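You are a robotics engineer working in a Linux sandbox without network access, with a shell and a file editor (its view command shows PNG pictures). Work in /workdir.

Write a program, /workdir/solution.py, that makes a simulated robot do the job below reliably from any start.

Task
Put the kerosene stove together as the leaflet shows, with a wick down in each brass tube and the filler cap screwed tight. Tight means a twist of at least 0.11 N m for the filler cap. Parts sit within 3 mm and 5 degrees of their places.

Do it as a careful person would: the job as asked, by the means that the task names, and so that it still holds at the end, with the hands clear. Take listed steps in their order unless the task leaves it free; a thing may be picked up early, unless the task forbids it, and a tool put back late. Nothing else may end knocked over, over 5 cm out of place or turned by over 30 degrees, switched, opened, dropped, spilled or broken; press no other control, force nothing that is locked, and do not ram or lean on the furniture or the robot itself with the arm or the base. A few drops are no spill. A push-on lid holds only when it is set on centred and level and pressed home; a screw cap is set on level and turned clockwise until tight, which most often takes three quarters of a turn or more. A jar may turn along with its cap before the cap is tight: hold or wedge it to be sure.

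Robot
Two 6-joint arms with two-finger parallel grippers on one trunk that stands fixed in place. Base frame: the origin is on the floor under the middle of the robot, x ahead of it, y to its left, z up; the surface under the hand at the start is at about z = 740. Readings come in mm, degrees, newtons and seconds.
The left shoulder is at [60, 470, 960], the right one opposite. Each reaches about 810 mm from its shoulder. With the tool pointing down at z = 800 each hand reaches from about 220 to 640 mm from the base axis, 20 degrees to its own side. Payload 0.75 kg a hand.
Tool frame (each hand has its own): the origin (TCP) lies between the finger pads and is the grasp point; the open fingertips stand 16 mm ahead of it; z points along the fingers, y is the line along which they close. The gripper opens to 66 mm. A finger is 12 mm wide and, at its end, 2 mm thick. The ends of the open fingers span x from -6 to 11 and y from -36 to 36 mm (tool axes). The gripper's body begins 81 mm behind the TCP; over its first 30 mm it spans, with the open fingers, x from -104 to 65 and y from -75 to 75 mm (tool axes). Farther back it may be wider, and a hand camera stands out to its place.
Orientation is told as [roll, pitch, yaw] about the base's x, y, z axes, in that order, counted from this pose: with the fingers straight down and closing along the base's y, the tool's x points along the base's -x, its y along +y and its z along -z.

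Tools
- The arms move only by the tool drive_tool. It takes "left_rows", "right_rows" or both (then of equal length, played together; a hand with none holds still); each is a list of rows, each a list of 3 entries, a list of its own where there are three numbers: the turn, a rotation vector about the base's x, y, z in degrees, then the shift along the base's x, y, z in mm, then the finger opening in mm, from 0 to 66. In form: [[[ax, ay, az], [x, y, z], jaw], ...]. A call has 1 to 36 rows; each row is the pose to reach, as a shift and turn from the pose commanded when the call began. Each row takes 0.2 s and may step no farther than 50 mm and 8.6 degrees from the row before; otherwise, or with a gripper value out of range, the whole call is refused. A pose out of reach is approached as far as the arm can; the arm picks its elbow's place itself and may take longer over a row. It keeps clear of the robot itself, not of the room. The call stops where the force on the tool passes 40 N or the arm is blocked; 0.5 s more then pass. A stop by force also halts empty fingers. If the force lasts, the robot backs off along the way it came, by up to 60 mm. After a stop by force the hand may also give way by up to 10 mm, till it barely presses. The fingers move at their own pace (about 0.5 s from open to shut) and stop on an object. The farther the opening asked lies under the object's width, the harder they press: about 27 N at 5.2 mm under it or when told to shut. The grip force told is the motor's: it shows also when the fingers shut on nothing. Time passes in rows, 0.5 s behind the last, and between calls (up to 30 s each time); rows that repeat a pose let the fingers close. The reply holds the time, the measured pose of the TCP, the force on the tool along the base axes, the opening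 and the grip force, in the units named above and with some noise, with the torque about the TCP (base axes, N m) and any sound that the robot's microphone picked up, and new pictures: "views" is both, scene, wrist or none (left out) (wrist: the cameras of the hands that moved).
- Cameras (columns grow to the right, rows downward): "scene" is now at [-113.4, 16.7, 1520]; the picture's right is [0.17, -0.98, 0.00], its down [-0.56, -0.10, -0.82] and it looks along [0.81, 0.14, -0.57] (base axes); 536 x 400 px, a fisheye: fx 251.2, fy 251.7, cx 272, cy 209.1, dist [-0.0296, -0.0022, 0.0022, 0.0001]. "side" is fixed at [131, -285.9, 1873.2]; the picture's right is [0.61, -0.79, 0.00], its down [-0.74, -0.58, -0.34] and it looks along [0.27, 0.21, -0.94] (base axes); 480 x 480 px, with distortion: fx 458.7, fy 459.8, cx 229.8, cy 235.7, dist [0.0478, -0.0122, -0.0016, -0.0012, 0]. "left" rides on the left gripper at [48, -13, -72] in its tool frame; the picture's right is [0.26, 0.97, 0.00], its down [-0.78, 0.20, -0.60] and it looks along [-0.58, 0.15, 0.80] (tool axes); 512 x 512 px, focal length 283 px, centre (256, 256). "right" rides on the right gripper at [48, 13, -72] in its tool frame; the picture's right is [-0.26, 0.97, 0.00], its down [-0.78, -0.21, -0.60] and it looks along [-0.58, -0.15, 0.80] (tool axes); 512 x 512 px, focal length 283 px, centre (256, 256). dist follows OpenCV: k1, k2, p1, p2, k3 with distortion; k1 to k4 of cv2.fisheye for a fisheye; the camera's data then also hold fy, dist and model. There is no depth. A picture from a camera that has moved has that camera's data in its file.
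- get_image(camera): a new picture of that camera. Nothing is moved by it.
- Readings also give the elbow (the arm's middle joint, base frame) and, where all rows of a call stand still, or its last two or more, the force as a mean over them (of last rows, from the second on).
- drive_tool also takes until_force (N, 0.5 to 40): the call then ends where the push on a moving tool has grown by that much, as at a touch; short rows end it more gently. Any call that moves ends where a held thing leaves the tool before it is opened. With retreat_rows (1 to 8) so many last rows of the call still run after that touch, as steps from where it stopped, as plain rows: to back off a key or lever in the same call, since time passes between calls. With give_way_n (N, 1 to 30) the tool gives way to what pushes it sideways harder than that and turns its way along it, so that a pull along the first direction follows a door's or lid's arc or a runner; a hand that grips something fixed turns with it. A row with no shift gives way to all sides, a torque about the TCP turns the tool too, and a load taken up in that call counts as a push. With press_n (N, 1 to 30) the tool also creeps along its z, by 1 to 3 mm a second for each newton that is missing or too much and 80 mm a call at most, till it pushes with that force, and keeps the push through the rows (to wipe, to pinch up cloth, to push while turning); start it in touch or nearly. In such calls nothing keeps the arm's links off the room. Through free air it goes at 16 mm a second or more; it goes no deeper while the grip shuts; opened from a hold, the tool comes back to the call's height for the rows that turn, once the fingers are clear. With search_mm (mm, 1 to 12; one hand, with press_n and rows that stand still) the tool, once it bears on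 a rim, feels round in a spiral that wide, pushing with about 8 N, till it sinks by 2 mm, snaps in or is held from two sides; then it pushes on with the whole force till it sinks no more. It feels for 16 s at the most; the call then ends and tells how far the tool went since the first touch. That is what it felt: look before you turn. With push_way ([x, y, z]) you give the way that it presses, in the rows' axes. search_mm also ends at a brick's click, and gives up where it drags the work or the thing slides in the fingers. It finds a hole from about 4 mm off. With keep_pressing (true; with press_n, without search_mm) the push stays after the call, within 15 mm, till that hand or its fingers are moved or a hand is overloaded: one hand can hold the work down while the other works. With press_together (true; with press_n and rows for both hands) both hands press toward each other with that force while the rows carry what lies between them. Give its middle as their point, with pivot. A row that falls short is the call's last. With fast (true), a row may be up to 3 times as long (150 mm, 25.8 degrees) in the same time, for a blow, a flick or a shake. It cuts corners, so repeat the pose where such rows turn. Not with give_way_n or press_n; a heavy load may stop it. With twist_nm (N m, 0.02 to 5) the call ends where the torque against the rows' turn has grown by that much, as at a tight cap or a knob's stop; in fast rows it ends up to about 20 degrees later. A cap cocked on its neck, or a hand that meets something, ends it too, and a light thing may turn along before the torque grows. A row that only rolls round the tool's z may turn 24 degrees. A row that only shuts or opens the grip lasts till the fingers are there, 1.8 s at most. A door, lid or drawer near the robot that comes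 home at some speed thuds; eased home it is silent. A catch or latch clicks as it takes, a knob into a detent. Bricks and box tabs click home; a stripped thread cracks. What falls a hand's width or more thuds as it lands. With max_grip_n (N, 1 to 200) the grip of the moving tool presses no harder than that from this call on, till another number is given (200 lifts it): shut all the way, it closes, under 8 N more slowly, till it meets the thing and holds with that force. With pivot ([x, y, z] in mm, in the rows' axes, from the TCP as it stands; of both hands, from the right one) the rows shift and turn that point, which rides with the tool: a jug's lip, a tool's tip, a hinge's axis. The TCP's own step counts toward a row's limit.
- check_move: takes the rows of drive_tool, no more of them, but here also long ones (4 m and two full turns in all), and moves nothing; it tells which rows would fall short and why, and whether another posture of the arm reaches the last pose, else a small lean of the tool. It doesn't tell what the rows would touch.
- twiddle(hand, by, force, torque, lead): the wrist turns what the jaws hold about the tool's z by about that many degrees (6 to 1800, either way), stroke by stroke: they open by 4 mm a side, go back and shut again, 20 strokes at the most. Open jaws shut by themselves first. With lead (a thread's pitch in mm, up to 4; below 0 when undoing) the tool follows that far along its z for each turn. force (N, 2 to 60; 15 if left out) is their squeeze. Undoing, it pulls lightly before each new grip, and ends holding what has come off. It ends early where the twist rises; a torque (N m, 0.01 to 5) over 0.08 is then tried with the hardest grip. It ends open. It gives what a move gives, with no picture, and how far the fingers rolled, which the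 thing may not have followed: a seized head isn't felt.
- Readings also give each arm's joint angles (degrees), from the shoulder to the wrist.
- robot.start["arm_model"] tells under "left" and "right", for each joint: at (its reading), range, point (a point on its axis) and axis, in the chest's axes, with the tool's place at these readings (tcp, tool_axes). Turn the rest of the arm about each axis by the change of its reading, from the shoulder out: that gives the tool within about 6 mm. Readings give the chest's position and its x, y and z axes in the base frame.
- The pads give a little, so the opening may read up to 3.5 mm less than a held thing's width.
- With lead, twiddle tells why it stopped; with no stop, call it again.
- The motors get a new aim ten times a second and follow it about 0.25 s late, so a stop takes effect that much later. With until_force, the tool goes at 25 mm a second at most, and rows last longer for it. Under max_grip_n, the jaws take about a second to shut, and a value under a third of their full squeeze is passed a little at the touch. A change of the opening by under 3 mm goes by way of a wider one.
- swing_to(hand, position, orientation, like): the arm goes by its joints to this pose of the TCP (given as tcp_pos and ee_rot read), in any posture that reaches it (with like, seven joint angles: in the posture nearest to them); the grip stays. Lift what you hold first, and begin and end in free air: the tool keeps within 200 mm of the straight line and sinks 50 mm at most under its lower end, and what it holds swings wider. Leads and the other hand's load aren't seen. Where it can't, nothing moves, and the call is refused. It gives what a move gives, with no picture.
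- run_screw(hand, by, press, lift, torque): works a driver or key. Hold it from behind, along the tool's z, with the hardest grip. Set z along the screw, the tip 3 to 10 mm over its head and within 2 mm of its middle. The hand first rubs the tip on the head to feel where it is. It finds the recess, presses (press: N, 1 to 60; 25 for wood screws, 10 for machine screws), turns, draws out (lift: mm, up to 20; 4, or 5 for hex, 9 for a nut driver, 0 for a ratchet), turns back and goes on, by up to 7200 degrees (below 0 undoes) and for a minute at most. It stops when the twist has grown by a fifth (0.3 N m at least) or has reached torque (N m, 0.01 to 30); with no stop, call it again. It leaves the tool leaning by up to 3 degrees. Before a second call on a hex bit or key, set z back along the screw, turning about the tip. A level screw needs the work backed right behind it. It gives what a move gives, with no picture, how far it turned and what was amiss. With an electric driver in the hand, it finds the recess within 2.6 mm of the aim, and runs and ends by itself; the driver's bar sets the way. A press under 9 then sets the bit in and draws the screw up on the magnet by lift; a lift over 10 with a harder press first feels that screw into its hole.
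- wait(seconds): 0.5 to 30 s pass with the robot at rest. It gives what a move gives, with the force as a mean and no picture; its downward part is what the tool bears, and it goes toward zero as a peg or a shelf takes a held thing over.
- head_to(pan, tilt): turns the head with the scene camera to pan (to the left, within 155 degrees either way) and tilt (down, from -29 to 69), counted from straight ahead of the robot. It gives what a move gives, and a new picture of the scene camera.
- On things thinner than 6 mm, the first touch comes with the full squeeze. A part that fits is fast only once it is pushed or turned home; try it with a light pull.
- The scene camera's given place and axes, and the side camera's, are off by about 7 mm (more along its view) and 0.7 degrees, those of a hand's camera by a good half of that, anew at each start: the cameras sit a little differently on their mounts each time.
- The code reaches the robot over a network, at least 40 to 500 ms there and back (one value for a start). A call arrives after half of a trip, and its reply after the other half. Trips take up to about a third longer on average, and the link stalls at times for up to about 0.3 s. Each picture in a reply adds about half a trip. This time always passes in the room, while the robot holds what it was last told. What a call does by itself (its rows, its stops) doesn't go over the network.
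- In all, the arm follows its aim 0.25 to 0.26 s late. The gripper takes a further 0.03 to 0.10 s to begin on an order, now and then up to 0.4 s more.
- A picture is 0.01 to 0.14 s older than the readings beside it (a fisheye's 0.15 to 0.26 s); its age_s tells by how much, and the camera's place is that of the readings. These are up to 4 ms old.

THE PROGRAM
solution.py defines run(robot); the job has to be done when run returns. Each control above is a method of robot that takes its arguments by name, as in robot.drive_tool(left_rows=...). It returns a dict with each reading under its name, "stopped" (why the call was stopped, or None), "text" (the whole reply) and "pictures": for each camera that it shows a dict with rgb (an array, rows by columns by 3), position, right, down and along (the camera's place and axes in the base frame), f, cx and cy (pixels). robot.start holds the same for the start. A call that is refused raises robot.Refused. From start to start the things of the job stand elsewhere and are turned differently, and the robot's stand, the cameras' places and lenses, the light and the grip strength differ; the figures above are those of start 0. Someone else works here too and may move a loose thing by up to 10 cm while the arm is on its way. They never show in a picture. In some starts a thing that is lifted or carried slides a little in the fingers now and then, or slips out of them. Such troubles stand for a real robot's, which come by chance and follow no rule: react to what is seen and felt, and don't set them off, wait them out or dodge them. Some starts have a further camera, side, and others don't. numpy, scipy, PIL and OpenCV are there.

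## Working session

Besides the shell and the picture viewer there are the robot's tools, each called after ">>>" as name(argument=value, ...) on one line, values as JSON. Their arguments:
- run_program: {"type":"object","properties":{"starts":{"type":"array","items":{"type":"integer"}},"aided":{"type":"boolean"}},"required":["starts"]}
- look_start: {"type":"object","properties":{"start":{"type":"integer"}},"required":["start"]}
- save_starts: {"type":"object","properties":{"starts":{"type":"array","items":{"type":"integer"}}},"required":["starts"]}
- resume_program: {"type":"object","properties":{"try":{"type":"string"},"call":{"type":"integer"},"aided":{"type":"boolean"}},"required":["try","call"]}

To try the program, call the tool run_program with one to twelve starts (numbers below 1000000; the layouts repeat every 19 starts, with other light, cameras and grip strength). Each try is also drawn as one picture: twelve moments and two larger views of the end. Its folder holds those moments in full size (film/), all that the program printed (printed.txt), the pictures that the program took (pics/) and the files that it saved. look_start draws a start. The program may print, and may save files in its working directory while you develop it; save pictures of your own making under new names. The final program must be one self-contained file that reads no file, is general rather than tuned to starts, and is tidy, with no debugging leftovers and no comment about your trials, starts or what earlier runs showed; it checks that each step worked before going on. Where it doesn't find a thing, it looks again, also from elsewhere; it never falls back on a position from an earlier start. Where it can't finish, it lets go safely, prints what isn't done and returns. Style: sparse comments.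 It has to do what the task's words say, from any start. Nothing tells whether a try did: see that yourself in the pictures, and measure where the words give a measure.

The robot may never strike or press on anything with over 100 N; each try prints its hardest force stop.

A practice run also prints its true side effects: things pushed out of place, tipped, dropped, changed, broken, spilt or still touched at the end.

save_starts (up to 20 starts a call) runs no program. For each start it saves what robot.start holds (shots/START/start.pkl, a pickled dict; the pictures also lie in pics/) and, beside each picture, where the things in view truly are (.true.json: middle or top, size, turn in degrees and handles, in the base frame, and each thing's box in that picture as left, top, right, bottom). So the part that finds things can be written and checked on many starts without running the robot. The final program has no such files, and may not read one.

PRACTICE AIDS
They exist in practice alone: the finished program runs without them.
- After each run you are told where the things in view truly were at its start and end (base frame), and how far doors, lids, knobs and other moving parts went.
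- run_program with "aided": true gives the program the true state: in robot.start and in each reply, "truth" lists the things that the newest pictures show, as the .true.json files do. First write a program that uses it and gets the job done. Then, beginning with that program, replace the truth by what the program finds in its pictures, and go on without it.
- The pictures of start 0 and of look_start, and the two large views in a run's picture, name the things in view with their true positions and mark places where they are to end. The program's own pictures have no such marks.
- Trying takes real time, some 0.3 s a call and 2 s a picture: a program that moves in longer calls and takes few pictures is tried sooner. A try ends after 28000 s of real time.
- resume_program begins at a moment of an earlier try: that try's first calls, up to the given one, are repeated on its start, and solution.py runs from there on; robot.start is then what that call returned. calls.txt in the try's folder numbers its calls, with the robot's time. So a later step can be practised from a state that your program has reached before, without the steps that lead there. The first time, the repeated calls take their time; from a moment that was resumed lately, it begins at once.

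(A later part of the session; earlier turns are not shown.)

```bash
cd /workdir; cat src/i_search.py src/j_plan.py
```

```text
# ---------------------------------------------------------------- finding things

WORK_AREA = (220, 740), (-565, 605)


class Search(Motion):
    def sweep(self, view, thing, rest):
        """Poses on the table at which a picture may show a thing in this rest, the likeliest first."""
        camera, peaks, fits = view.camera(self.belief.x), [], []
        thing.put(None, rest)
        back, tile, period = inv(camera), (camera[2, 3] - TABLE) / 6, 180 if thing.lying else thing.period
        guess, thing.known = self.guess(view, thing), False
        guess.spread = thing.leeway(0, 0, tile / 2, 0)
        for x, y in itertools.product(*(np.arange(low + tile / 2, high, tile) for low, high in WORK_AREA)):
            if view.picture.open_at(view.picture.project(apply(back, [(x, y, TABLE)])))[0]:
                for angle in range(0, period or 1, 20):
                    guess.frame = back @ shift(x, y, TABLE) @ spin(angle) @ rest
                    peaks += guess.scan(2.5 if thing.period else 1.5, 1.15, 1, points=80)
        spread, others = thing.leeway(0.1, 8, 8, 1), self.bodies(thing)
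        for _, peak in sorted(peaks, key=first, reverse=True):
            if len(fits) < 16 and room_for(thing, camera @ peak, others) > -(25 if thing.handled else 12):
                fits.append(Fit(view.picture, guess.shape, peak, spread, True, guess.screens).refine((3, 2, 2)))
        fits.sort(key=lambda fit: -fit.support / max(fit.count, 0.45 * len(guess.shape.rows)))
        frames = [camera @ fit.frame for fit in fits if fit.score > 0.2]
        return [frame for i, frame in enumerate(frames) if all(norm((frame - f)[:2, 3]) > 30 for f in frames[:i])]

    def recognize(self, view, thing, frame):
        """Tries a thing in all its turns near a pose, and keeps it if it shows; its last heading breaks a tie."""
        def guess_at(angle):
            thing.stand(shift(*frame[:3, 3]) @ spin(angle), 14, 8)
            return self.guess(view, thing)

        def facing(fit):
            return bearing((view.camera(self.belief.x) @ fit.frame)[:3, 0])

        def rank(fit):
            return fit.merit() - (0 if thing.heading is None else abs(wrap(facing(fit) - thing.heading)) / 12)

        guesses = [guess_at(bearing(frame[:3, 0]) + angle) for angle in range(0, thing.period or 1, 30)]
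        best = max(map(best_fit, guesses), key=Fit.merit)
        if thing.period:
            best = max((best.turned(angle).refine([5]) for angle in range(0, thing.period, 5)), key=Fit.merit)
            best = max(best.refine(), best_fit(guess_at(facing(best))), key=Fit.merit)
            best = max((best.turned(angle).refine((2, 2)) for angle in range(0, 360, thing.period)), key=rank)
        fit = guess_at(facing(best))
        fit.frame = best.frame
        thing.known = fit.refine((3, 2, 2)).count > 0.15 * len(fit.shape.rows) and self.accept(view, thing, fit, 0.35)
        return thing.known

    def make_out(self, thing, place):
        """Tries the ways in which a fallen thing may lie or lean near a place, in pictures from two sides."""
        views = [self.lookout(place, 170 + thing.shape.height, swing) for swing in (-35, 35)]
        side, rests = thing.shape.rests()[1], [(spin(angle), 0) for angle in range(0, thing.period or 1, 15)]
        if thing is not self.support:
            rests += [(spin(angle) @ side, 0) for angle in range(0, 180 if thing in self.wicks else 360, 20)]
        if thing is self.support:
            rests += [(shift(z=8) @ rest, 5) for rest, _ in rests]
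        elif thing in (self.narrow, self.wide, self.shield):
            rests += [(spin(angle) @ shift(-10, 0, 13) @ pose(turn(1, 15)), 5) for angle in range(0, 360, 45)]
        trials = []
        for rest, loose in rests:
            thing.put(None, shift(place[0], place[1], TABLE) @ rest)
            trials.append((thing.offset, thing.leeway(1 + loose, 8, 12, 0.5 + loose), views, loose))
        fits = self.weigh(thing, trials)
        least = 0.6 if thing in self.wicks else 0.42
        twin = any(norm(thing.place - wick.place) < 8 for wick in self.wicks if wick.known and wick is not thing)
        thing.known = not twin and sum(fit.support for fit in fits) > least * max(sum(fit.count for fit in fits), 40)
        return thing.known

    def lookout(self, place, distance, swing=0.0, arm=None):
        """A picture of a place, by the nearer of the empty hands unless one is named."""
        arm = arm or min(self.arms, key=lambda arm: norm(place - arm.shoulder) + 1000 * (arm.held is not None))
        arm.jaw = arm.jaw if arm.held else 66
        self.travel(arm, self.vantage(arm, place, distance, (swing, swing / 2, 0)))
        return self.view(arm)

    def overview(self):
        for arm in self.arms:
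            self.park(arm)
        return View(self.robot.head_to(pan=0, tilt=48)["pictures"]["scene"], error=self.head_error)

    def find(self, thing, overview=None):
        """Takes a close look at each place that the head's camera, and then a hand's, suggests."""
        thing.known = False
        spots = [np.array([x, y, TABLE]) for y in (0, -250, 250, -480, 480) for x in (380, 580)]
        for spot, swing in zip([None] + spots, itertools.cycle((0, 35, -35))):
            view = (overview or self.overview()) if spot is None else self.lookout(spot, 420)
            sweeps = [self.sweep(view, thing, rest)[:3] for rest in thing.shape.rests()[:1 + thing.handled]]
            places = []
            for frame in itertools.chain(*itertools.zip_longest(*sweeps[::-1 if thing in self.wicks else 1])):
                if frame is not None and all(norm(thing.middle(frame) - place) > 20 for place in places):
                    places.append(thing.middle(frame))
                    if thing.handled:
                        self.make_out(thing, places[-1])
                    else:
                        self.recognize(self.lookout(places[-1], 220 + thing.shape.height / 2, swing), thing, frame)
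                    if thing.known:
                        return self.fence()
        raise Lost("the %s is nowhere to be seen" % thing.name)

    def fence(self):
        """Keeps the hands off the leaflet behind the tank and off whatever stands beyond the stove's parts."""
        if self.tank.known:
            self.bounds.setdefault("leaflet", solid(self.tank.place + (500, 0, 0), 300, 0, TABLE + 270))
        if all(thing.known for thing in self.things[:7]):
            self.edge = max(self.edge, *(thing.place[1] + 85 for thing in self.things[:7]))
            self.bounds["beyond"] = solid((400, self.edge + 3000), 3000, 0, TABLE + CLUTTER)

    def look(self, arm, *needed):
        """Checks the things that the hand is to work on, and those that stand near it."""
        view, tool = self.view(arm), arm.tool()[:3, 3]
        for thing in self.present():
            if thing not in needed and thing.carrier is None and norm((thing.place - tool)[:2]) < 250:
                if len(self.guess(view, thing).visible()) > 0.45 * len(thing.shape.rows):
                    self.track(view, thing, 0.25)
        for thing in needed:
            self.track(view, thing, 0.3)
        if self.cap in needed and self.cap.handled and self.bore_shows(view):
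            self.cap.put(None, self.cap.local() @ self.cap.shape.rests()[2], (0, 0, 0, 1, 1, 0.3))
            raise Trouble("the filler cap is the other way round")
        return view

    def bore_shows(self, view):
        """Whether a close picture shows an opening where the cap's top should be; the outline does not tell."""
        frame, top = self.guess(view, self.cap).frame, self.cap.shape.height
        sight = inv(frame)[:3, 3] - (0, 0, top)
        pixels, normals = view.picture.trace(frame, ring(MIDDLE, 10.3, top, 24))
        found = view.picture.strength(pixels + np.arange(-3, 4)[:, None, None] * normals, normals, None, 0.7, False)
        return norm(sight) < min(150, 2.2 * sight[2]) and np.percentile(found.max(0), 30) > 0.065

    def track(self, view, thing, least):
        thing.nudge(0.1)
        if self.match(view, thing, least) is False:
            thing.nudge(5)
            self.belief.fade(view.arm.wander, 0, 2.5 * np.array(Arm.WANDER))
            if not self.match(view, thing, least + 0.05):
                thing.known = False
                raise Trouble("the %s is not where it was" % thing.name)

    def calibrate(self, arm):
        """Learns the errors of an arm and its camera from several views of the table."""
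        views = []
        for distance, swing in ((330, 0), (280, 35), (280, -35), (240, 0)):
            views.append(self.lookout(self.tank.place + (0, 0, 90), distance, swing, arm))
            if len(views) == 3:
                self.calibrate_mount(views)
            for thing in self.present():
                if thing.carrier is None and thing is not self.tank:
                    if len(self.guess(views[-1], thing).visible()) > 40:
                        self.match(views[-1], thing, 0.5)
            if not self.match(views[-1], self.tank):
                self.find(self.tank)

    def survey(self):
        """Finds the parts and calibrates the arms. The table is sure to reach only as far as the parts do."""
        for arm in self.arms:
            self.move(arm, [arm.joints(pointing((*arm.tool()[:2, 3], 1060), 0, 10))])
        overview = self.overview()
        for thing in self.things[:7]:
            if not thing.known:
                self.find(thing, overview)
        for arm in self.arms:
            self.calibrate(arm)
        self.corner = np.min([(x - r, y - r) for x, y, r, _, _, _ in self.bodies()], 0)
        return True


# ---------------------------------------------------------------- which hand, and how

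EASY, POSSIBLE = 0.9, 1.15
CAP_LOOSE, CAP_HOME, CAP_TURN = 65.0, 59.0, 1080.0

# grips, slants: tool poses in the part's frame, for when it stands and for when it lies.
# jaws: the openings to go round it, while holding it, and to let it go.
# fall, entry, rise: the heights over a seat at which it is let go, leaves its guide, and clears all else.
Handling = collections.namedtuple("Handling", "grips slants jaws seats fall entry rise")
Choice = collections.namedtuple("Choice", "cost arm grip angle")
NO_CHOICE = Choice(math.inf, None, None, 0)


def cheapest(choices):
    return min([NO_CHOICE, *choices], key=lambda choice: choice.cost)


def grasp(point, tilt):
    return pointing(point, 0, tilt) @ shift(*-PAD)


def axis_grips(height, tilts):
    return [grasp((0, 0, height), tilt) for tilt in tilts]


def wall_grips(radius, height, tilts):
    return [grasp((0, side * radius, height), tilt) @ shift(x=-tilt / 20) for tilt in tilts for side in (1, -1)]


def fin_grips():
    return [spin(fin - 90 * side) @ grasp((0, side * 60, 9.2 + tilt / 12), tilt) @ shift(x=-tilt / 12)
            for tilt in (0, 12, 25) for side in (1, -1) for fin in (30, 90)]


def rest_for(grip):
    """Which of its rests a part takes when it is set down from this grip: 0 upright, 1 on its side, 2 on its head."""
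    return int(np.digitize(grip[2, 2], (-0.45, 0.85)))


def towed(frame, post, step):
    """Where the tank slides to when one post is drawn a short way."""
    lever = frame[:3, :3] @ post
    swing = np.cross(lever, step) / (107 ** 2 + lever @ lever)
    return shift(*step - np.cross(swing, lever)) @ frame @ spin(math.degrees(swing[2]))


class Planner(Search):
    def __init__(self, robot):
        super().__init__(robot)
        self.limit = EASY
        burner, tilts, slants, flats = [shift(z=92)], (0, 15, 25, 35), (-40, 42, 50), (-115, -90, 90, 115)
        wick = Handling(axis_grips(48, (*tilts, 45)),
                        [grip @ shift(-1.5, 0, -4.5) for grip in axis_grips(48, slants + flats)],
                        (24, 8.3, 20), [shift(*tube[:2], 72) for tube in TUBES], 18, 32, 58)
        cap = Handling(axis_grips(11, (0, 10, 20, 30)),
                       axis_grips(10, slants) + axis_grips(5, (*flats, -138, 140, 155, 180)),
                       (44, 28.5, 40), [shift(*NECK[:2], CAP_LOOSE)], -2, 7, 45)
        self.handling = {
            self.narrow: Handling(axis_grips(69, tilts), axis_grips(69, slants + flats), (66, 54.6, 64),
                                  burner, -1, 11, 48),
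            self.wide: Handling(wall_grips(47, 69, tilts), wall_grips(47, 69, slants), (18, 2.4, 10),
                                burner, -1, 11, 90),
            self.shield: Handling(wall_grips(61.8, 85, tilts), wall_grips(61.8, 85, slants), (18, 2.4, 10),
                                  burner, -1, 11, 115),
            self.support: Handling(fin_grips(), [], (52, 35.6, 46), [shift(z=190)], 2, 12, 35),
            self.cap: cap, **{thing: wick for thing in self.wicks}}

    def effort(self, arm, tool, balls, rise, solids, limit=None):
        """How hard it is for a hand to come straight down to a pose; infinite where it should not try."""
        limit = limit or self.limit
        if norm(apply(tool, (0, 0, -HAND)) - arm.shoulder) > REACH + 25:
            return math.inf
        strain = max(arm.strain(tool), arm.strain(shift(z=rise) @ tool))
        if strain > limit:
            return math.inf
        squeeze = max(0, 12 - min(clearance(shift(z=h) @ tool, balls, solids) for h in (0, rise / 3, rise))) / 10
        twist = abs(wrap(bearing(-tool[:3, 0]) - bearing(tool[:3, 3] - arm.shoulder)))
        tilt = 180 - lean(tool)
        return strain ** 2 + squeeze ** 2 + twist / 1000 + tilt / 120 if squeeze < limit else math.inf

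    def best_turn(self, arm, thing, frame, grip, opening, rise, solids, limit=None, step=10):
        """The best turn of a grip about the thing's axis."""
        balls, extra = hand_balls(arm.side, opening), 0.3 * self.tried[arm, grip.tobytes()] ** 2
        return cheapest(Choice(self.effort(arm, frame @ spin(angle) @ grip, balls, rise, solids, limit) + extra,
                               arm, grip, angle) for angle in range(0, 360, thing.period or step))

    def turn_at(self, arm, thing, seat, grip, solids, limit=None):
        way = self.handling[thing]
        frame = shift(z=way.fall) @ seat
        return self.best_turn(arm, thing, frame, grip, way.jaws[2], way.rise - way.fall, solids, limit)

    def ways_to_take(self, thing, frame):
        """The best turn for each hand and grip, for a thing standing at this pose."""
        way, solids = self.handling[thing], self.obstacles(thing)
        return [self.best_turn(arm, thing, frame, grip, way.jaws[0], 45, solids)
                for arm in self.arms for grip in way.grips]

    def ways_to_seat(self, thing, seat):
        frame, solids = self.tank.pose() @ seat, self.obstacles(thing)
        return [self.turn_at(arm, thing, frame, grip, solids)
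                for arm in self.arms for grip in self.handling[thing].grips]

    @staticmethod
    def both(takes, puts):
        """The best of the ways to take a thing that also serve to put it down."""
        return cheapest(take._replace(cost=take.cost + put.cost) for take, put in zip(takes, puts))

    def pair(self, things, seats):
        """The next thing and its seat, with the ways to take and to seat it; the hardest seat goes first."""
        takes = [self.ways_to_take(thing, thing.pose()) for thing in things]
        puts = [self.ways_to_seat(things[0], seat) for seat in seats]
        costs = np.array([[min(self.both(take, put).cost, 9 + min(cheapest(take).cost, 9) + min(cheapest(put).cost, 9))
                           for put in puts] for take in takes])
        i, k = min(zip(*linear_sum_assignment(costs)),
                   key=lambda at: costs[at] if costs[at] >= 9 else -cheapest(puts[at[1]]).cost)
        return things[i], seats[k], takes[i], puts[k]

    def way_to_right(self, thing, frame, seats=(), grips=None):
        """How to take a lying thing so as to right it, or else to lay it better; and which end then is its top."""
        way, solids, options = self.handling[thing], self.obstacles(thing), []
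        ends, step = (thing.shape.rests()[::2], 180) if thing in self.wicks else ([np.eye(4)], 20)
        for arm, grip, end in itertools.product(self.arms, grips or way.slants, ends):
            end = end @ spin(bearing(-(frame @ end)[2, :3]))
            choice = self.best_turn(arm, thing, frame @ end, grip, way.jaws[0], 45, solids, POSSIBLE, step)
            if choice.arm:
                onward = [self.turn_at(arm, thing, self.tank.pose() @ seat, grip, solids).cost for seat in seats]
                cost = choice.cost + (5 * rest_for(grip) or min([*onward, 2]) + grip[2, 2] * 4 + 3)
                options.append((choice._replace(cost=cost), end))
        return min(options, key=lambda option: option[0].cost, default=(NO_CHOICE, None))

    def way_to_lay(self, arm, spot, rest):
        """The direction in which to lay the held thing on a spot so that it can be righted from there."""
        thing, grip, solids, choices = arm.held, inv(arm.held.local()), self.obstacles(), []
        way = self.handling[thing]
        better = [slant for slant in way.slants if rest_for(slant) == rest_for(grip) - 1]
        for angle in range(0, 360, 20):
            frame = spot @ spin(angle) @ rest
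            cost = self.effort(arm, frame @ grip, hand_balls(arm.side, way.jaws[2]), 45, solids, POSSIBLE)
            if cost < math.inf:
                onward = self.way_to_right(thing, frame, (), better)[0].cost
                choices.append(Choice(cost + min(onward, 20), arm, grip, angle))
        return cheapest(choices)

    def stopover(self, thing, arrival, puts):
        """A free spot on the table where a thing can change hands or grip, and the way to bring it there."""
        others = self.neighbours(thing)
        spots = [shift(x, y, TABLE) for x in range(295, 570, 15) for y in range(-360, 361, 15)]
        rooms = [room_for(thing, spot, others) for spot in spots]
        ranks = [max(norm(spot[:3, 3] - arm.shoulder) for arm in self.arms) - 3 * min(room, 60)
                 for spot, room in zip(spots, rooms)]
        best, tried = (NO_CHOICE, None), []
        for i in np.argsort(ranks):
            if len(tried) >= (8 if puts or best[0].arm else 40):
                break
            if rooms[i] > 12 and all(norm(spots[i] - spot) > 45 for spot in tried):
                tried.append(spots[i])
                there = self.ways_to_take(thing, spots[i])
                way_in = arrival(spots[i], there)
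                onward = (self.both(there, puts) if puts else cheapest(there)).cost
                way_in = way_in._replace(cost=way_in.cost + onward + 5 / min(rooms[i], 50))
                best = min(best, (way_in, spots[i]), key=lambda option: option[0].cost)
        return best

    def strokes(self):
        """How to turn the cap: a choice whose angle begins a stroke, and the stroke's length."""
        best, solids = (NO_CHOICE, 0), self.obstacles(self.cap)
        frame = self.tank.pose() @ shift(*NECK[:2], 61)
        for arm, grip in itertools.product(self.arms, self.handling[self.cap].grips):
            balls = hand_balls(arm.side, 40)
            costs = [self.effort(arm, frame @ spin(angle) @ grip, balls, 20, solids) for angle in range(0, 360, 10)]
            for start, steps in itertools.product(range(36), range(2, 7)):
                cost = max(costs[start - k] for k in range(steps + 1)) + 7 / steps + (steps < 4)
                if cost < best[0].cost:
                    best = Choice(cost, arm, grip, 10 * start), 10 * steps
        return best

    def way_to_draw(self, post, move):
        """The best way to hold a post of the tank while it is drawn by that much."""
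        tank, solids, around = self.tank.pose(), self.obstacles(), self.obstacles(self.tank)
        beside, choices = solids[np.hypot(*(solids[:, :2] - apply(tank, post)[:2]).T) > 1], []
        for arm, tilt, angle in itertools.product(self.arms, (0, 15, 30), range(0, 360, 15)):
            grip, balls = shift(*post) @ spin(angle) @ grasp((0, 0, 178), tilt), hand_balls(arm.side, 40)
            at_start = self.effort(arm, tank @ grip, balls, 40, beside)
            at_end = self.effort(arm, shift(*move) @ tank @ grip, balls, 40, around)
            choices.append(Choice(at_start + at_end, arm, grip, 0))
        return cheapest(choices)

    def haul(self, seat, teams):
        """How to draw the tank by a post so that a seat comes nearer to a team of arms: a choice, post and shift."""
        tank, others = self.tank.pose(), self.neighbours(self.tank)
        least = min(room_for(self.tank, tank, others) - 1, 10)

        def draws(start):
            for post, heading in itertools.product(POSTS, range(0, 360, 20)):
                end = towed(start, post, polar(15, heading))
                for length in range(30, 130, 15):
                    end = towed(end, post, polar(15, heading))
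                    if room_for(self.tank, end, others) < least:
                        break
                    yield end, post, polar(length, heading)

        def remoteness(frame, arms):
            return min(norm((frame @ seat)[:2, 3] - arm.shoulder[:2]) for arm in arms)

        def gain(end, arms, more):
            if more:
                return max((gain(last, arms, False) - 0.1 * norm(move) for last, _, move in draws(end)), default=0)
            return min(remoteness(tank, arms) - remoteness(end, arms), 70)

        for more, team in itertools.product((False, True), teams):
            options = [(gain(end, team, more) - 0.1 * norm(move), post, move) for end, post, move in draws(tank)]
            for _, post, move in sorted((option for option in options if option[0] > 15), key=first, reverse=True):
                choice = self.way_to_draw(post, move)
                if choice.arm:
                    return choice, post, move
        return None
```

```bash
cd /workdir; cat src/k_steps.py src/l_job.py
```

```text
# ---------------------------------------------------------------- the steps

OVER_TANK = TABLE + 235
TWIST, FIRM_TWIST = 0.15, 0.3


class Steps(Planner):
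    def __init__(self, robot):
        super().__init__(robot)
        self.seated, self.turned = {}, 0.0

    def reach_down(self, arm, goal, opening, guide, slant=(0, 0)):
        """Brings the open fingers down to goal(), correcting by what the camera shows of the guide on the way."""
        def above(height):
            return shift(*height * np.array([*slant, 1])) @ goal()

        arm.jaw = opening
        self.travel(arm, raised(above(60), OVER_TANK))
        self.look(arm, guide)
        self.travel(arm, above(28))
        self.look(arm, guide)
        arm.settle(above(20), 0.8)
        self.move(arm, arm.straight(goal()), 10)
        self.look(arm, guide)
        arm.settle(goal(), 0.8, 3)

    def holds(self, arm, thing):
        return arm.opening > 0.8 and abs(arm.opening - self.handling[thing].jaws[1]) < 4

    def gauge(self, arm, *guides):
        """Finds how the held thing sits in the fingers; a slide has to explain both hands' pictures better."""
        thing = arm.held
        if not self.holds(arm, thing):
            raise Trouble("the %s has slipped" % thing.name)
        views = [self.look(hand, *guides) for hand in (self.other(arm), arm)]
        for view, guide in itertools.product(views, guides):
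            self.guess(view, guide).claim()
        thing.doubt(thing.sliding(1))
        fits = self.weigh(thing, [(thing.offset, thing.sliding(slide), order, slide / 2)
                                  for slide, order in ((0, views), (8, views), (8, views[::-1]))])
        if sum(fit.count for fit in fits) > 32 and max(map(Fit.merit, fits)) < 1:
            raise Trouble("the %s does not sit in the fingers as it should" % thing.name)

    def take(self, thing, choice):
        arm, grip = choice.arm, spin(choice.angle) @ choice.grip
        self.tried[arm, choice.grip.tobytes()] += 1
        self.reach_down(arm, lambda: thing.pose() @ grip, self.handling[thing].jaws[0], thing.carrier or thing,
                        thing.pose()[:2, 2])
        arm.set_jaw(0)
        thing.handled, thing.socket = True, (thing.carrier, thing.offset) if thing.carrier else None
        if not self.holds(arm, thing):
            thing.known = False
            raise Trouble("the fingers missed the %s" % thing.name)
        if thing.carrier:
            thing.carrier.nudge(1)
        gripped = inv(arm.tool()) @ thing.pose()
        centred = shift(y=-apply(gripped @ grip, PAD)[1]) @ gripped
        thing.put(arm, centred, (0.8, 0.8, 0.8 * (thing.period > 0), 0.6, 0.6, 1))
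        arm.held = thing
        self.move(arm, arm.straight(shift(z=45) @ arm.tool()), 15)
        if not self.holds(arm, thing):
            raise Trouble("the %s has slipped" % thing.name)

    def lower(self, arm, target, way, *guides):
        """Sets the held thing down at target(), measuring it against its goal on the way."""
        thing, inward = arm.held, unit((arm.shoulder - target()[:3, 3])[:2]) * len(guides)

        def goal(height, nearer=0.0):
            return shift(*nearer * inward, height) @ target() @ inv(thing.local())

        def miss():
            return thing.place - target()[:3, 3]

        self.travel(arm, goal(max(way.rise, (OVER_TANK - 15 - target()[2, 3]) * len(guides))))
        if guides:
            self.look(arm, *guides)
            self.move(arm, arm.straight(goal(way.rise)), 20)
        self.watch(arm, goal(way.fall))
        self.gauge(arm, *guides)
        if math.isinf(self.effort(arm, goal(way.fall), hand_balls(arm.side, way.jaws[2]), 20, self.obstacles(), 1.17)):
            raise Trouble("the %s has turned in the fingers" % thing.name)
        arm.settle(goal(way.rise), 2, 2)
        self.move(arm, arm.straight(goal(way.entry + 8)), 20)
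        arm.settle(goal(way.entry + 8), 1, 3)
        self.gauge(arm, *guides)
        # Pushing down bends the arm outward, so only a miss toward the shoulder slides into the opening.
        arm.settle(goal(way.entry + 7, 1), 0.5)
        self.move(arm, arm.straight(goal(max(way.entry - 3, 3), 1)), 5, True)
        for nearer in (1, 2.5, 4)[:1 + 2 * len(guides)]:
            self.move(arm, arm.straight(goal(way.fall, nearer)), 5, True)
            if miss()[2] < max(way.entry - 7, 1.8):
                break
        for guide in guides:
            guide.nudge(0.5)
        if thing is self.cap and guides and miss()[2] < 4.5:
            return  # the thread may have caught it, and lifting it again would tip the tank
        self.gauge(arm, *guides)
        if miss()[2] > max(way.entry - 4.5, 4) or norm(miss()[:2]) > 6 or lean(inv(target()) @ thing.pose()) > 5:
            raise Trouble("the %s does not go down into its place" % thing.name)

    def let_go(self, arm, opening):
        arm.set_jaw(opening)
        arm.held = None
        self.move(arm, arm.straight(shift(z=40) @ arm.tool()), 15)

    def set_aside(self, arm, spot):
        thing = arm.held
        try:
            self.lower(arm, lambda: spot, self.handling[thing]._replace(fall=-2, entry=0, rise=35))
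        except Trouble:
            if not self.holds(arm, thing):
                raise
            self.travel(arm, shift(z=20) @ spot @ inv(thing.local()))
            arm.follow(arm.straight(spot @ inv(thing.local())), 5, True)
        thing.put(None, spot)
        thing.nudge(3)
        self.let_go(arm, self.handling[thing].jaws[2])

    def set_in(self, arm, seat, angle):
        thing, way = arm.held, self.handling[arm.held]
        thing.socket = self.tank, seat
        self.lower(arm, lambda: self.tank.pose() @ seat @ spin(angle), way, self.tank)
        thing.put(self.tank, seat)
        self.let_go(arm, way.jaws[2])
        self.check_seat(thing, self.tank, seat, self.other(arm))

    def check_seat(self, thing, base, seat, arm=None):
        """Makes sure that a thing sits in a seat, with more pictures from elsewhere if the first leaves a doubt."""
        self.seated.pop(thing, None)
        for swing in (None, 0, 40, -40)[arm is None:]:
            thing.put(base, seat)
            view = self.view(arm) if swing is None else self.lookout(thing.middle(base.pose() @ seat), 200, swing)
            self.track(view, base, 0.3)
            thing.doubt(play(4, 4, 3 * (thing.period > 0), 2, 2, 4))
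            thing.known = bool(self.match(view, thing, 0.5))
            miss = inv(seat) @ thing.local()
            if thing.known and abs(miss[2, 3] + 1) < 4 and norm(miss[:2, 3]) < 3.5 and lean(miss) < 4:
                thing.put(base, seat)
                if base is self.tank:
                    self.seated[thing], self.limit = seat, EASY
                    self.tried.clear()
                return
        thing.socket = None
        raise Trouble("the %s does not sit in its place" % thing.name)

    def tow(self, seat, *teams):
        """Draws the tank nearer by one of its posts, if there is room for that."""
        plan = self.tried[self.tank] < (3 if self.limit == EASY else 6) and self.haul(seat, teams)
        if plan:
            self.tried[self.tank] += 1
            (_, arm, grip, _), post, move = plan
            self.reach_down(arm, lambda: self.tank.pose() @ grip, 40, self.tank)
            arm.set_jaw(0)
            if abs(arm.opening - 14.5) > 4:
                raise Trouble("the fingers missed the post")
            frame, start = self.tank.pose(), arm.tool()
            self.tank.known = False
            self.move(arm, arm.straight(shift(*move) @ start), 5, True)
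            lag = np.clip(move - (arm.tool() - start)[:3, 3], -15, 15) * (1, 1, 0)
            self.move(arm, arm.straight(shift(*move + lag) @ start), 5, True)
            self.move(arm, [arm.q], 5, True)
            for _ in range(10):
                frame = towed(frame, post, (arm.tool() - start)[:3, 3] * (0.1, 0.1, 0))
            self.let_go(arm, 40)
            self.tank.stand(frame, 8)
            if not self.recognize(self.lookout(frame[:3, 3] + (0, 0, 90), 300), self.tank, frame):
                raise Trouble("the tank is not where it was drawn to")
        return bool(plan)

    def screw(self, choice, length):
        """Turns the cap stroke by stroke until it stops the hand, takes a firmer stroke and stops the hand again."""
        arm, stops = choice.arm, 0

        def tool(angle, press=0.0):
            return self.cap_frame() @ shift(z=-press) @ spin(choice.angle - angle) @ choice.grip

        self.reach_down(arm, lambda: tool(0), 40, self.tank)
        for stroke in itertools.count(1):
            arm.set_jaw(0)
            if not self.holds(arm, self.cap):
                self.cap.known, self.cap.socket = False, (self.tank, self.cap.offset)
                raise Trouble("the fingers missed the filler cap")
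            before = arm.tool()
            stopped = arm.follow([arm.joints(tool(angle, 1.5)) for angle in range(5, length + 1, 5)], 40, True,
                                 twist_nm=FIRM_TWIST if stops == 1 else TWIST)
            angle = max(wrap(bearing(before[:3, 1]) - bearing(arm.tool()[:3, 1])), 0)
            self.turned += angle
            self.tank.nudge(0.7)
            self.cap.offset = inv(self.tank.pose()) @ self.cap_frame()
            if stopped and "torque" not in stopped:
                raise Trouble("the %s arm was stopped: %s" % (arm.name, stopped))
            arm.set_jaw(40)
            stops = stops + 1 if stopped or stops == 1 else 0
            tight = stops >= (3 if self.turned > CAP_TURN - 30 else 6)  # an early stop may be the joints' friction
            if tight or self.turned > 2.3 * CAP_TURN:
                break
            self.move(arm, [arm.joints(tool(back)) for back in np.linspace(angle, 0, 5)[1:]], 40)
            if stroke % 3 == 0 or stops:
                self.look(arm, self.tank)
            arm.settle(tool(0), 0.8, 2)
        self.let_go(arm, 40)
        self.check_seat(self.cap, self.tank, shift(*NECK[:2], CAP_HOME), arm)
        if not tight:
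            raise Trouble("the filler cap does not get tight")

    def cap_frame(self):
        return self.tank.pose() @ shift(*NECK[:2], np.interp(self.turned, (0, CAP_TURN), (CAP_LOOSE, CAP_HOME)))


# ---------------------------------------------------------------- the job

class Job(Steps):
    def __init__(self, robot):
        super().__init__(robot)
        self.tight = False

    def advance(self, things):
        """One move toward having these things on the tank; true when they all are."""
        waiting = [thing for thing in things if thing not in self.seated]
        if not waiting:
            return True
        taken = [self.seated[thing] for thing in things if thing in self.seated]
        seats = [seat for seat in self.handling[waiting[0]].seats if all(norm(seat - other) > 1 for other in taken)]
        holder = next((arm for arm in self.arms if arm.held), None)
        if holder:
            self.tried[holder.held] += 1
            self.unload(holder, seats if self.tried[holder.held] % 3 else [])  # a grip that keeps failing is renewed
            return False
        for thing in waiting:
            if thing.lying:
                self.set_right(thing, seats)
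                return False
        thing, seat, takes, puts = self.pair([thing for thing in waiting if thing.handled] or waiting, seats)
        direct, taker = self.both(takes, puts), cheapest(takes).arm
        if direct.arm:
            self.take(thing, direct)
            self.unload(direct.arm, [seat])
        elif not taker:
            raise self.out_of_reach(thing.carrier or thing)
        elif not (thing in self.wicks and self.tow(seat, [taker]) or self.relay(thing, takes, puts)
                  or self.tow(seat, [taker], [taker] if cheapest(puts).arm else self.arms)):
            raise self.out_of_reach(self.tank)
        return False

    def out_of_reach(self, thing):
        """Has a thing looked for anew, and lets the arms stretch farther for it."""
        thing.known, self.limit = False, POSSIBLE
        return Trouble("the %s is out of reach" % thing.name)

    def relay(self, thing, takes, puts):
        """Stands a thing where a hand that reaches its seat can take it over, if there is such a spot."""
        if not cheapest(puts).arm:
            return False
        choice, spot = self.stopover(thing, lambda _, there: self.both(takes, there), puts)
        if choice.arm:
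            self.take(thing, choice)
            self.unload(choice.arm, [], spot)
        return bool(choice.arm)

    def set_right(self, thing, seats):
        seats = seats if thing in self.wicks else []
        choice, end = self.way_to_right(thing, thing.pose(), seats)
        if not choice.arm:
            raise self.out_of_reach(thing)
        thing.put(None, thing.local() @ end)
        thing.doubt(thing.leeway(0.5, 2, 2, 0.3))
        self.take(thing, choice)
        self.unload(choice.arm, seats)

    def unload(self, arm, seats, spot=None):
        """Puts the held thing into the best of the seats, or else on the table in the way that its grip allows."""
        thing, grip, solids = arm.held, inv(arm.held.local()), self.obstacles()
        rest = thing.shape.rests()[rest_for(grip)] @ spin(-bearing(grip[:3, 2]) if rest_for(grip) else 0)

        def on_table(frame, _=None):
            if rest_for(grip):
                return self.way_to_lay(arm, frame, rest)
            return self.best_turn(arm, thing, frame, grip, self.handling[thing].jaws[2], 45, solids, POSSIBLE)

        options = [(self.turn_at(arm, thing, self.tank.pose() @ seat, grip, solids, POSSIBLE), seat)
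                   for seat in seats if not rest_for(grip)]
        choice, seat = min(options, key=lambda option: option[0].cost, default=(NO_CHOICE, None))
        if choice.arm:
            return self.set_in(arm, seat, choice.angle)
        if spot is None or not on_table(spot).arm:
            _, spot = self.stopover(thing, on_table, None)
        if spot is None:
            raise Trouble("there is no room to put the %s down" % thing.name)
        self.set_aside(arm, spot @ spin(on_table(spot).angle) @ rest)

    def tighten(self):
        if self.advance([self.cap]) and not self.tight:
            choice, length = self.strokes()
            if length >= 40 or not self.tow(shift(*NECK), self.arms):
                if not choice.arm:
                    raise self.out_of_reach(self.tank)
                self.screw(choice, length)
                self.tight = True
        return self.tight

    def recover(self):
        """Lifts the hands straight up and finds again what has moved."""
        for arm in self.arms:
            if arm.held and not self.holds(arm, arm.held):
                arm.held.known, arm.held = False, None
            if arm.held:
                arm.held.doubt(arm.held.sliding(4))
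            if not arm.held and arm.jaw == 0:
                arm.set_jaw(min(arm.opening + 12, 66))
            if arm.tool()[2, 3] < OVER_TANK + 60:
                arm.follow(arm.straight(raised(arm.tool(), OVER_TANK + 80)), 15)
        for thing in self.things:
            if not thing.known and thing.socket:
                self.check_seat(thing, *thing.socket)
            if not thing.known:
                self.find(thing)

    def persist(self, step):
        """Repeats a step until it reports that it is done, and recovers from troubles on the way."""
        troubles, shaken = collections.Counter(), False
        for _ in range(60):
            try:
                if shaken:
                    self.recover()
                shaken = False
                if step():
                    return
            except (Trouble, self.robot.Refused) as trouble:
                print("Trouble:", trouble)
                shaken = True
                troubles[len(self.seated)] += 5 if isinstance(trouble, Lost) else 1
                if troubles[len(self.seated)] > 9:
                    break
        raise Trouble("no way to go on")

    def withdraw(self):
        """Puts down what is still held and takes the hands away."""
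        for arm in sorted(self.arms, key=lambda arm: not arm.held):
            with contextlib.suppress(Trouble, self.robot.Refused):
                if arm.held:
                    self.unload(arm, [])
            with contextlib.suppress(Trouble, self.robot.Refused):
                if arm.jaw == 0:
                    self.let_go(arm, min(arm.opening + 12, 66))
                self.park(arm)

    def work(self):
        steps = [("find the parts", self.survey), ("screw the filler cap tight", self.tighten)]
        steps += [("put in the " + name, functools.partial(self.advance, things)) for name, things in (
            ("wicks", self.wicks), ("narrow sleeve", [self.narrow]), ("wide sleeve", [self.wide]),
            ("heat shield", [self.shield]), ("pan support", [self.support]))]
        with contextlib.suppress(Trouble):
            while steps:
                self.persist(steps[0][1])
                steps.pop(0)
        self.withdraw()
        print("Not done: " + "; ".join(name for name, _ in steps) if steps else "The stove is put together.")


def run(robot):
    Job(robot).work()
```

```bash
cd /workdir; cat src/a_geom.py | head -60; cat src/f_arm.py; wc -l runs/037_start314/log.txt
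```

```text
"""Assembles the kerosene stove: filler cap, six wicks, two sleeves, heat shield, pan support.

Units are mm and degrees. Edge models of the parts are fitted to the pictures, and one Kalman
filter turns the fits into the places of the parts and the errors of arms and cameras.
"""
import collections
import contextlib
import copy
import functools
import itertools
import math

import cv2
import numpy as np
from scipy.optimize import linear_sum_assignment
from scipy.spatial.transform import Rotation

inv, norm = np.linalg.inv, np.linalg.norm


# ---------------------------------------------------------------- poses

def turn(axis, angle):
    c, s = math.cos(math.radians(angle)), math.sin(math.radians(angle))
    i, j = (axis + 1) % 3, (axis + 2) % 3
    rot = np.eye(3)
    rot[i, i], rot[i, j], rot[j, i], rot[j, j] = c, -s, s, c
    return rot


def pose(rot=None, place=(0, 0, 0)):
    result = np.eye(4)
    if rot is not None:
        result[:3, :3] = rot
    result[:3, 3] = place
    return result


def shift(x=0.0, y=0.0, z=0.0):
    return pose(None, (x, y, z))


def spin(angle):
    return pose(turn(2, angle))


def to_pose(vector):
    return pose(cv2.Rodrigues(np.radians(np.array(vector[:3], float)))[0], vector[3:])


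def to_vector(frame):
    return np.r_[Rotation.from_matrix(frame[:3, :3]).as_rotvec(degrees=True), frame[:3, 3]]


def apply(frame, points):
    return np.asarray(points) @ frame[:3, :3].T + frame[:3, 3]


def unit(vectors):
    return vectors / (norm(vectors, axis=-1, keepdims=True) + 1e-12)
# ---------------------------------------------------------------- an arm

class Arm:
    """Moves in true poses: it allows for the calibration error, the sag and the joints' friction."""
    WANDER = (0.25, 0.25, 0.25, 0.8, 0.8, 0.8)

    def __init__(self, robot, name, belief):
        self.robot, self.name, self.belief = robot, name, belief
        self.side = 1 if name == "right" else -1
        signs = np.array([self.side, 1, 1, self.side, 1, self.side])
        angles = np.delete(robot.start[name + "_joint angles"], 2) * signs
        self.shoulder = np.round((robot.start[name + "_tcp_pos"] - chain(np.zeros(3), angles)[0][:3, 3]) / 5) * 5
        self.errors = belief.claim([2] * 6 + [0, 0.15, 0.2, 1, 1, 0] + [0.3, 0.3, 0.3, 2, 2, 2])
        self.mount = belief.claim([0.35, 0.35, 0.35, 2.5, 2.5, 4.2])
        self.wander = belief.claim(self.WANDER)
        self.parts = [self.errors, self.mount, self.wander]
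        self.q, self.jaw, self.held = angles, 66.0, None
        self.band = np.r_[np.zeros(6), 0.3, 0.85, 0.5, 0.15, 0.2, 0.2]
        self.band_cov = play(*[0.5] * 6, 0.1, 0.15, 0.1, 0.05, 0.05, 0.05, *[0] * 6)
        self.read(robot.start)
        self.guess_aim()

    def guess_aim(self):
        """Rows count from the pose last commanded, which is known only roughly at the start and after a stop."""
        self.aim = self.command(self.q, 0)
        self.band_cov[12:], self.band_cov[:, 12:] = 0, 0
        self.band_cov[12:, 12:] = play(1.2, 1.2, 1.2, 3, 3, 6)

    def read(self, reply):
        rot = Rotation.from_euler("xyz", reply[self.name + "_ee_rot"], degrees=True).as_matrix() @ DOWN
        self.read_pose(pose(rot, reply[self.name + "_tcp_pos"]))
        self.opening = reply[self.name + "_opening"]

    def read_pose(self, tool):
        q = solve(self.shoulder, tool)
        self.belief.fade(self.wander, math.exp(-norm((q - self.q) * (1, 1, 1, 0.5, 0.5, 0.5)) / 50), self.WANDER)
        self.q = q

    def tool(self, q=None, x=None):
        q, x = self.q if q is None else q, self.belief.x if x is None else x
        offsets, bending, base = x[self.errors].reshape(3, 6)
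        reach = chain(np.zeros(3), q + offsets + bending * (gravity_load(q) - (0, 6.5, 3.8, 0, 0, 0)))[0]
        return shift(*self.shoulder) @ to_pose(base) @ reach @ to_pose(x[self.wander])

    def camera(self, x=None):
        """The camera in the tool's frame."""
        return camera_mount(self.side) @ to_pose((self.belief.x if x is None else x)[self.mount])

    def joints(self, tool, rounds=3):
        """The readings at which the hand truly stands at this pose, or as near as the joints allow."""
        q = solve(self.shoulder, tool)
        for _ in range(rounds):
            q = solve(self.shoulder, chain(self.shoulder, q)[0] @ inv(self.tool(q)) @ tool, REACH + 7)
        return np.clip(q, LOW - 3, HIGH + 3)

    def command(self, q, way):
        sag = gravity_load(q) * (0, 0.13, 0.16, 0.3, 0.3, 0)
        return chain(self.shoulder, q - sag + self.band[:6] + way * self.band[6:])[0]

    def send(self, aims, **options):
        """Plays tool poses as rows; returns why they were cut short, if they were."""
        for start in range(0, len(aims), 36):
            batch = aims[start:start + 36]
            rows = [[Rotation.from_matrix(aim[:3, :3] @ self.aim[:3, :3].T).as_rotvec(degrees=True).tolist(),
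                     (aim[:3, 3] - self.aim[:3, 3]).tolist(), float(self.jaw)] for aim in batch]
            reply = self.robot.drive_tool(**{self.name + "_rows": rows}, **options)
            self.read(reply)
            self.aim = batch[-1]
            if reply["stopped"] or "out of reach" in reply["text"]:
                self.guess_aim()
                return reply["stopped"] or "out of reach"
        return None

    def follow(self, path, pace=30.0, touching=False, **options):
        """Runs through joint poses, pushing each joint past its friction and relaxing it at the end."""
        steps, last = [], self.q
        for q in path:
            move = to_vector(inv(chain(self.shoulder, last)[0]) @ chain(self.shoulder, q)[0])
            size = max(norm(move[3:]), 6 * norm(move[:3]), 6 * np.abs(q - last).max())
            steps += list(np.linspace(last, q, int(size / pace) + 2)[1:])
            last = q
        before = steps[-2] if len(steps) > 1 else self.q
        steps[-1:] = [before + 0.6 * (last - before), before + 0.9 * (last - before), last]
        aims, way, previous, start = [], np.zeros(6), self.q, self.q
        for q in steps:
            moving = np.abs(q - previous) > 0.025
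            way, previous = np.where(moving, np.sign(q - previous), way), np.where(moving, q, previous)
            aims.append(self.command(q, way))
        aims += [aims[-1], self.command(last, 0.75 * way)]
        stopped = self.send(self.limit(aims), **options)
        if not stopped and not touching:
            self.learn(way, last - self.q, norm(last - start))
        return stopped

    def limit(self, aims):
        """Splits steps that are too long for one row."""
        result, last = [], self.aim
        for aim in aims:
            move = to_vector(inv(last) @ aim)
            pieces = int(max(norm(move[:3]) / 8, norm(move[3:]) / 46)) + 1
            result += [last @ to_pose(move * i / pieces) for i in range(1, pieces)] + [aim]
            last = aim
        return result

    def learn(self, way, short, travel):
        """Updates each joint's dead band, and the pose last commanded, from what a move fell short by."""
        drift = np.hypot((0.015, 0.002), (0.004 * travel, 0.0002 * travel))
        self.band_cov[:12, :12] += play(*np.repeat(drift, 6))
        tool, places, axes = chain(self.shoulder, self.q)
        to_joints = inv(np.c_[axes, np.radians(np.cross(axes, tool[:3, 3] - places))].T)
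        noise = to_joints @ play(0.25, 0.25, 0.25, 0.6, 0.6, 0.6) @ to_joints.T
        moved = way != 0
        sense = np.c_[np.eye(6), np.diag(way), to_joints][moved]
        gain = self.band_cov @ sense.T @ inv(sense @ self.band_cov @ sense.T + noise[moved][:, moved])
        change = gain @ short[moved] / max(1, np.abs(short[:3]).max() / 2)
        self.band_cov -= gain @ sense @ self.band_cov
        self.band += change[:12]
        self.band[6:] = np.clip(self.band[6:], 0.05, 1.4)
        self.aim = pose(to_pose(-change[12:])[:3, :3] @ self.aim[:3, :3], self.aim[:3, 3] - change[15:])

    def straight(self, goal, start=None):
        start = self.tool() if start is None else start
        rotation = Rotation.from_matrix(goal[:3, :3] @ start[:3, :3].T).as_rotvec()
        move = goal[:3, 3] - start[:3, 3]
        pieces = int(max(norm(move) / 20, np.degrees(norm(rotation)) / 6)) + 1
        return [self.joints(pose(Rotation.from_rotvec(rotation * t).as_matrix() @ start[:3, :3],
                                 start[:3, 3] + move * t)) for t in np.arange(1, pieces + 1) / pieces]

    def settle(self, goal, within=0.6, tries=5):
        """Corrects until the readings put the hand at the goal; height and turn matter less."""
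        for _ in range(tries):
            tool = self.tool()
            miss, turned = goal[:3, 3] - tool[:3, 3], norm(to_vector(inv(goal) @ tool)[:3])
            if norm(miss[:2]) < within and abs(miss[2]) < 2.5 * within and turned < 0.5 + within:
                return True
            self.follow(self.straight(goal), 10)
        return False

    def set_jaw(self, opening):
        self.jaw = opening
        self.send([self.aim] * 3)

    def columns(self, q):
        """Upright cylinders that cover forearm, hand and load, and all the air above them."""
        tool, places = self.tool(q), chain(self.shoulder, q)[1]
        hand = apply(tool, [(0, 0, -15), (0, 42, -90), (0, -42, -90), (35, 0, -90), (-75, 0, -120), (0, 0, -140)])
        solids = [solid(place, 42, place[2] - 42, 0) for place in (*hand, *np.linspace(places[2], places[4], 6))]
        if self.held:
            solids += move_solids(tool @ self.held.local(), self.held.shape.body)
        return [solid((x, y), r, low, 2000) for x, y, r, low, _, _ in solids]

    def strain(self, tool):
        """Zero for an easy pose, over one for a pose out of reach."""
        q = self.joints(tool, 1)
        span = norm(chain(np.zeros(3), q)[1][-1])
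        return max(0, 1 + (span - REACH) / 40, 1 - min((q - LOW).min(), (HIGH - q).min()) / 15)


260 runs/037_start314/log.txt
```

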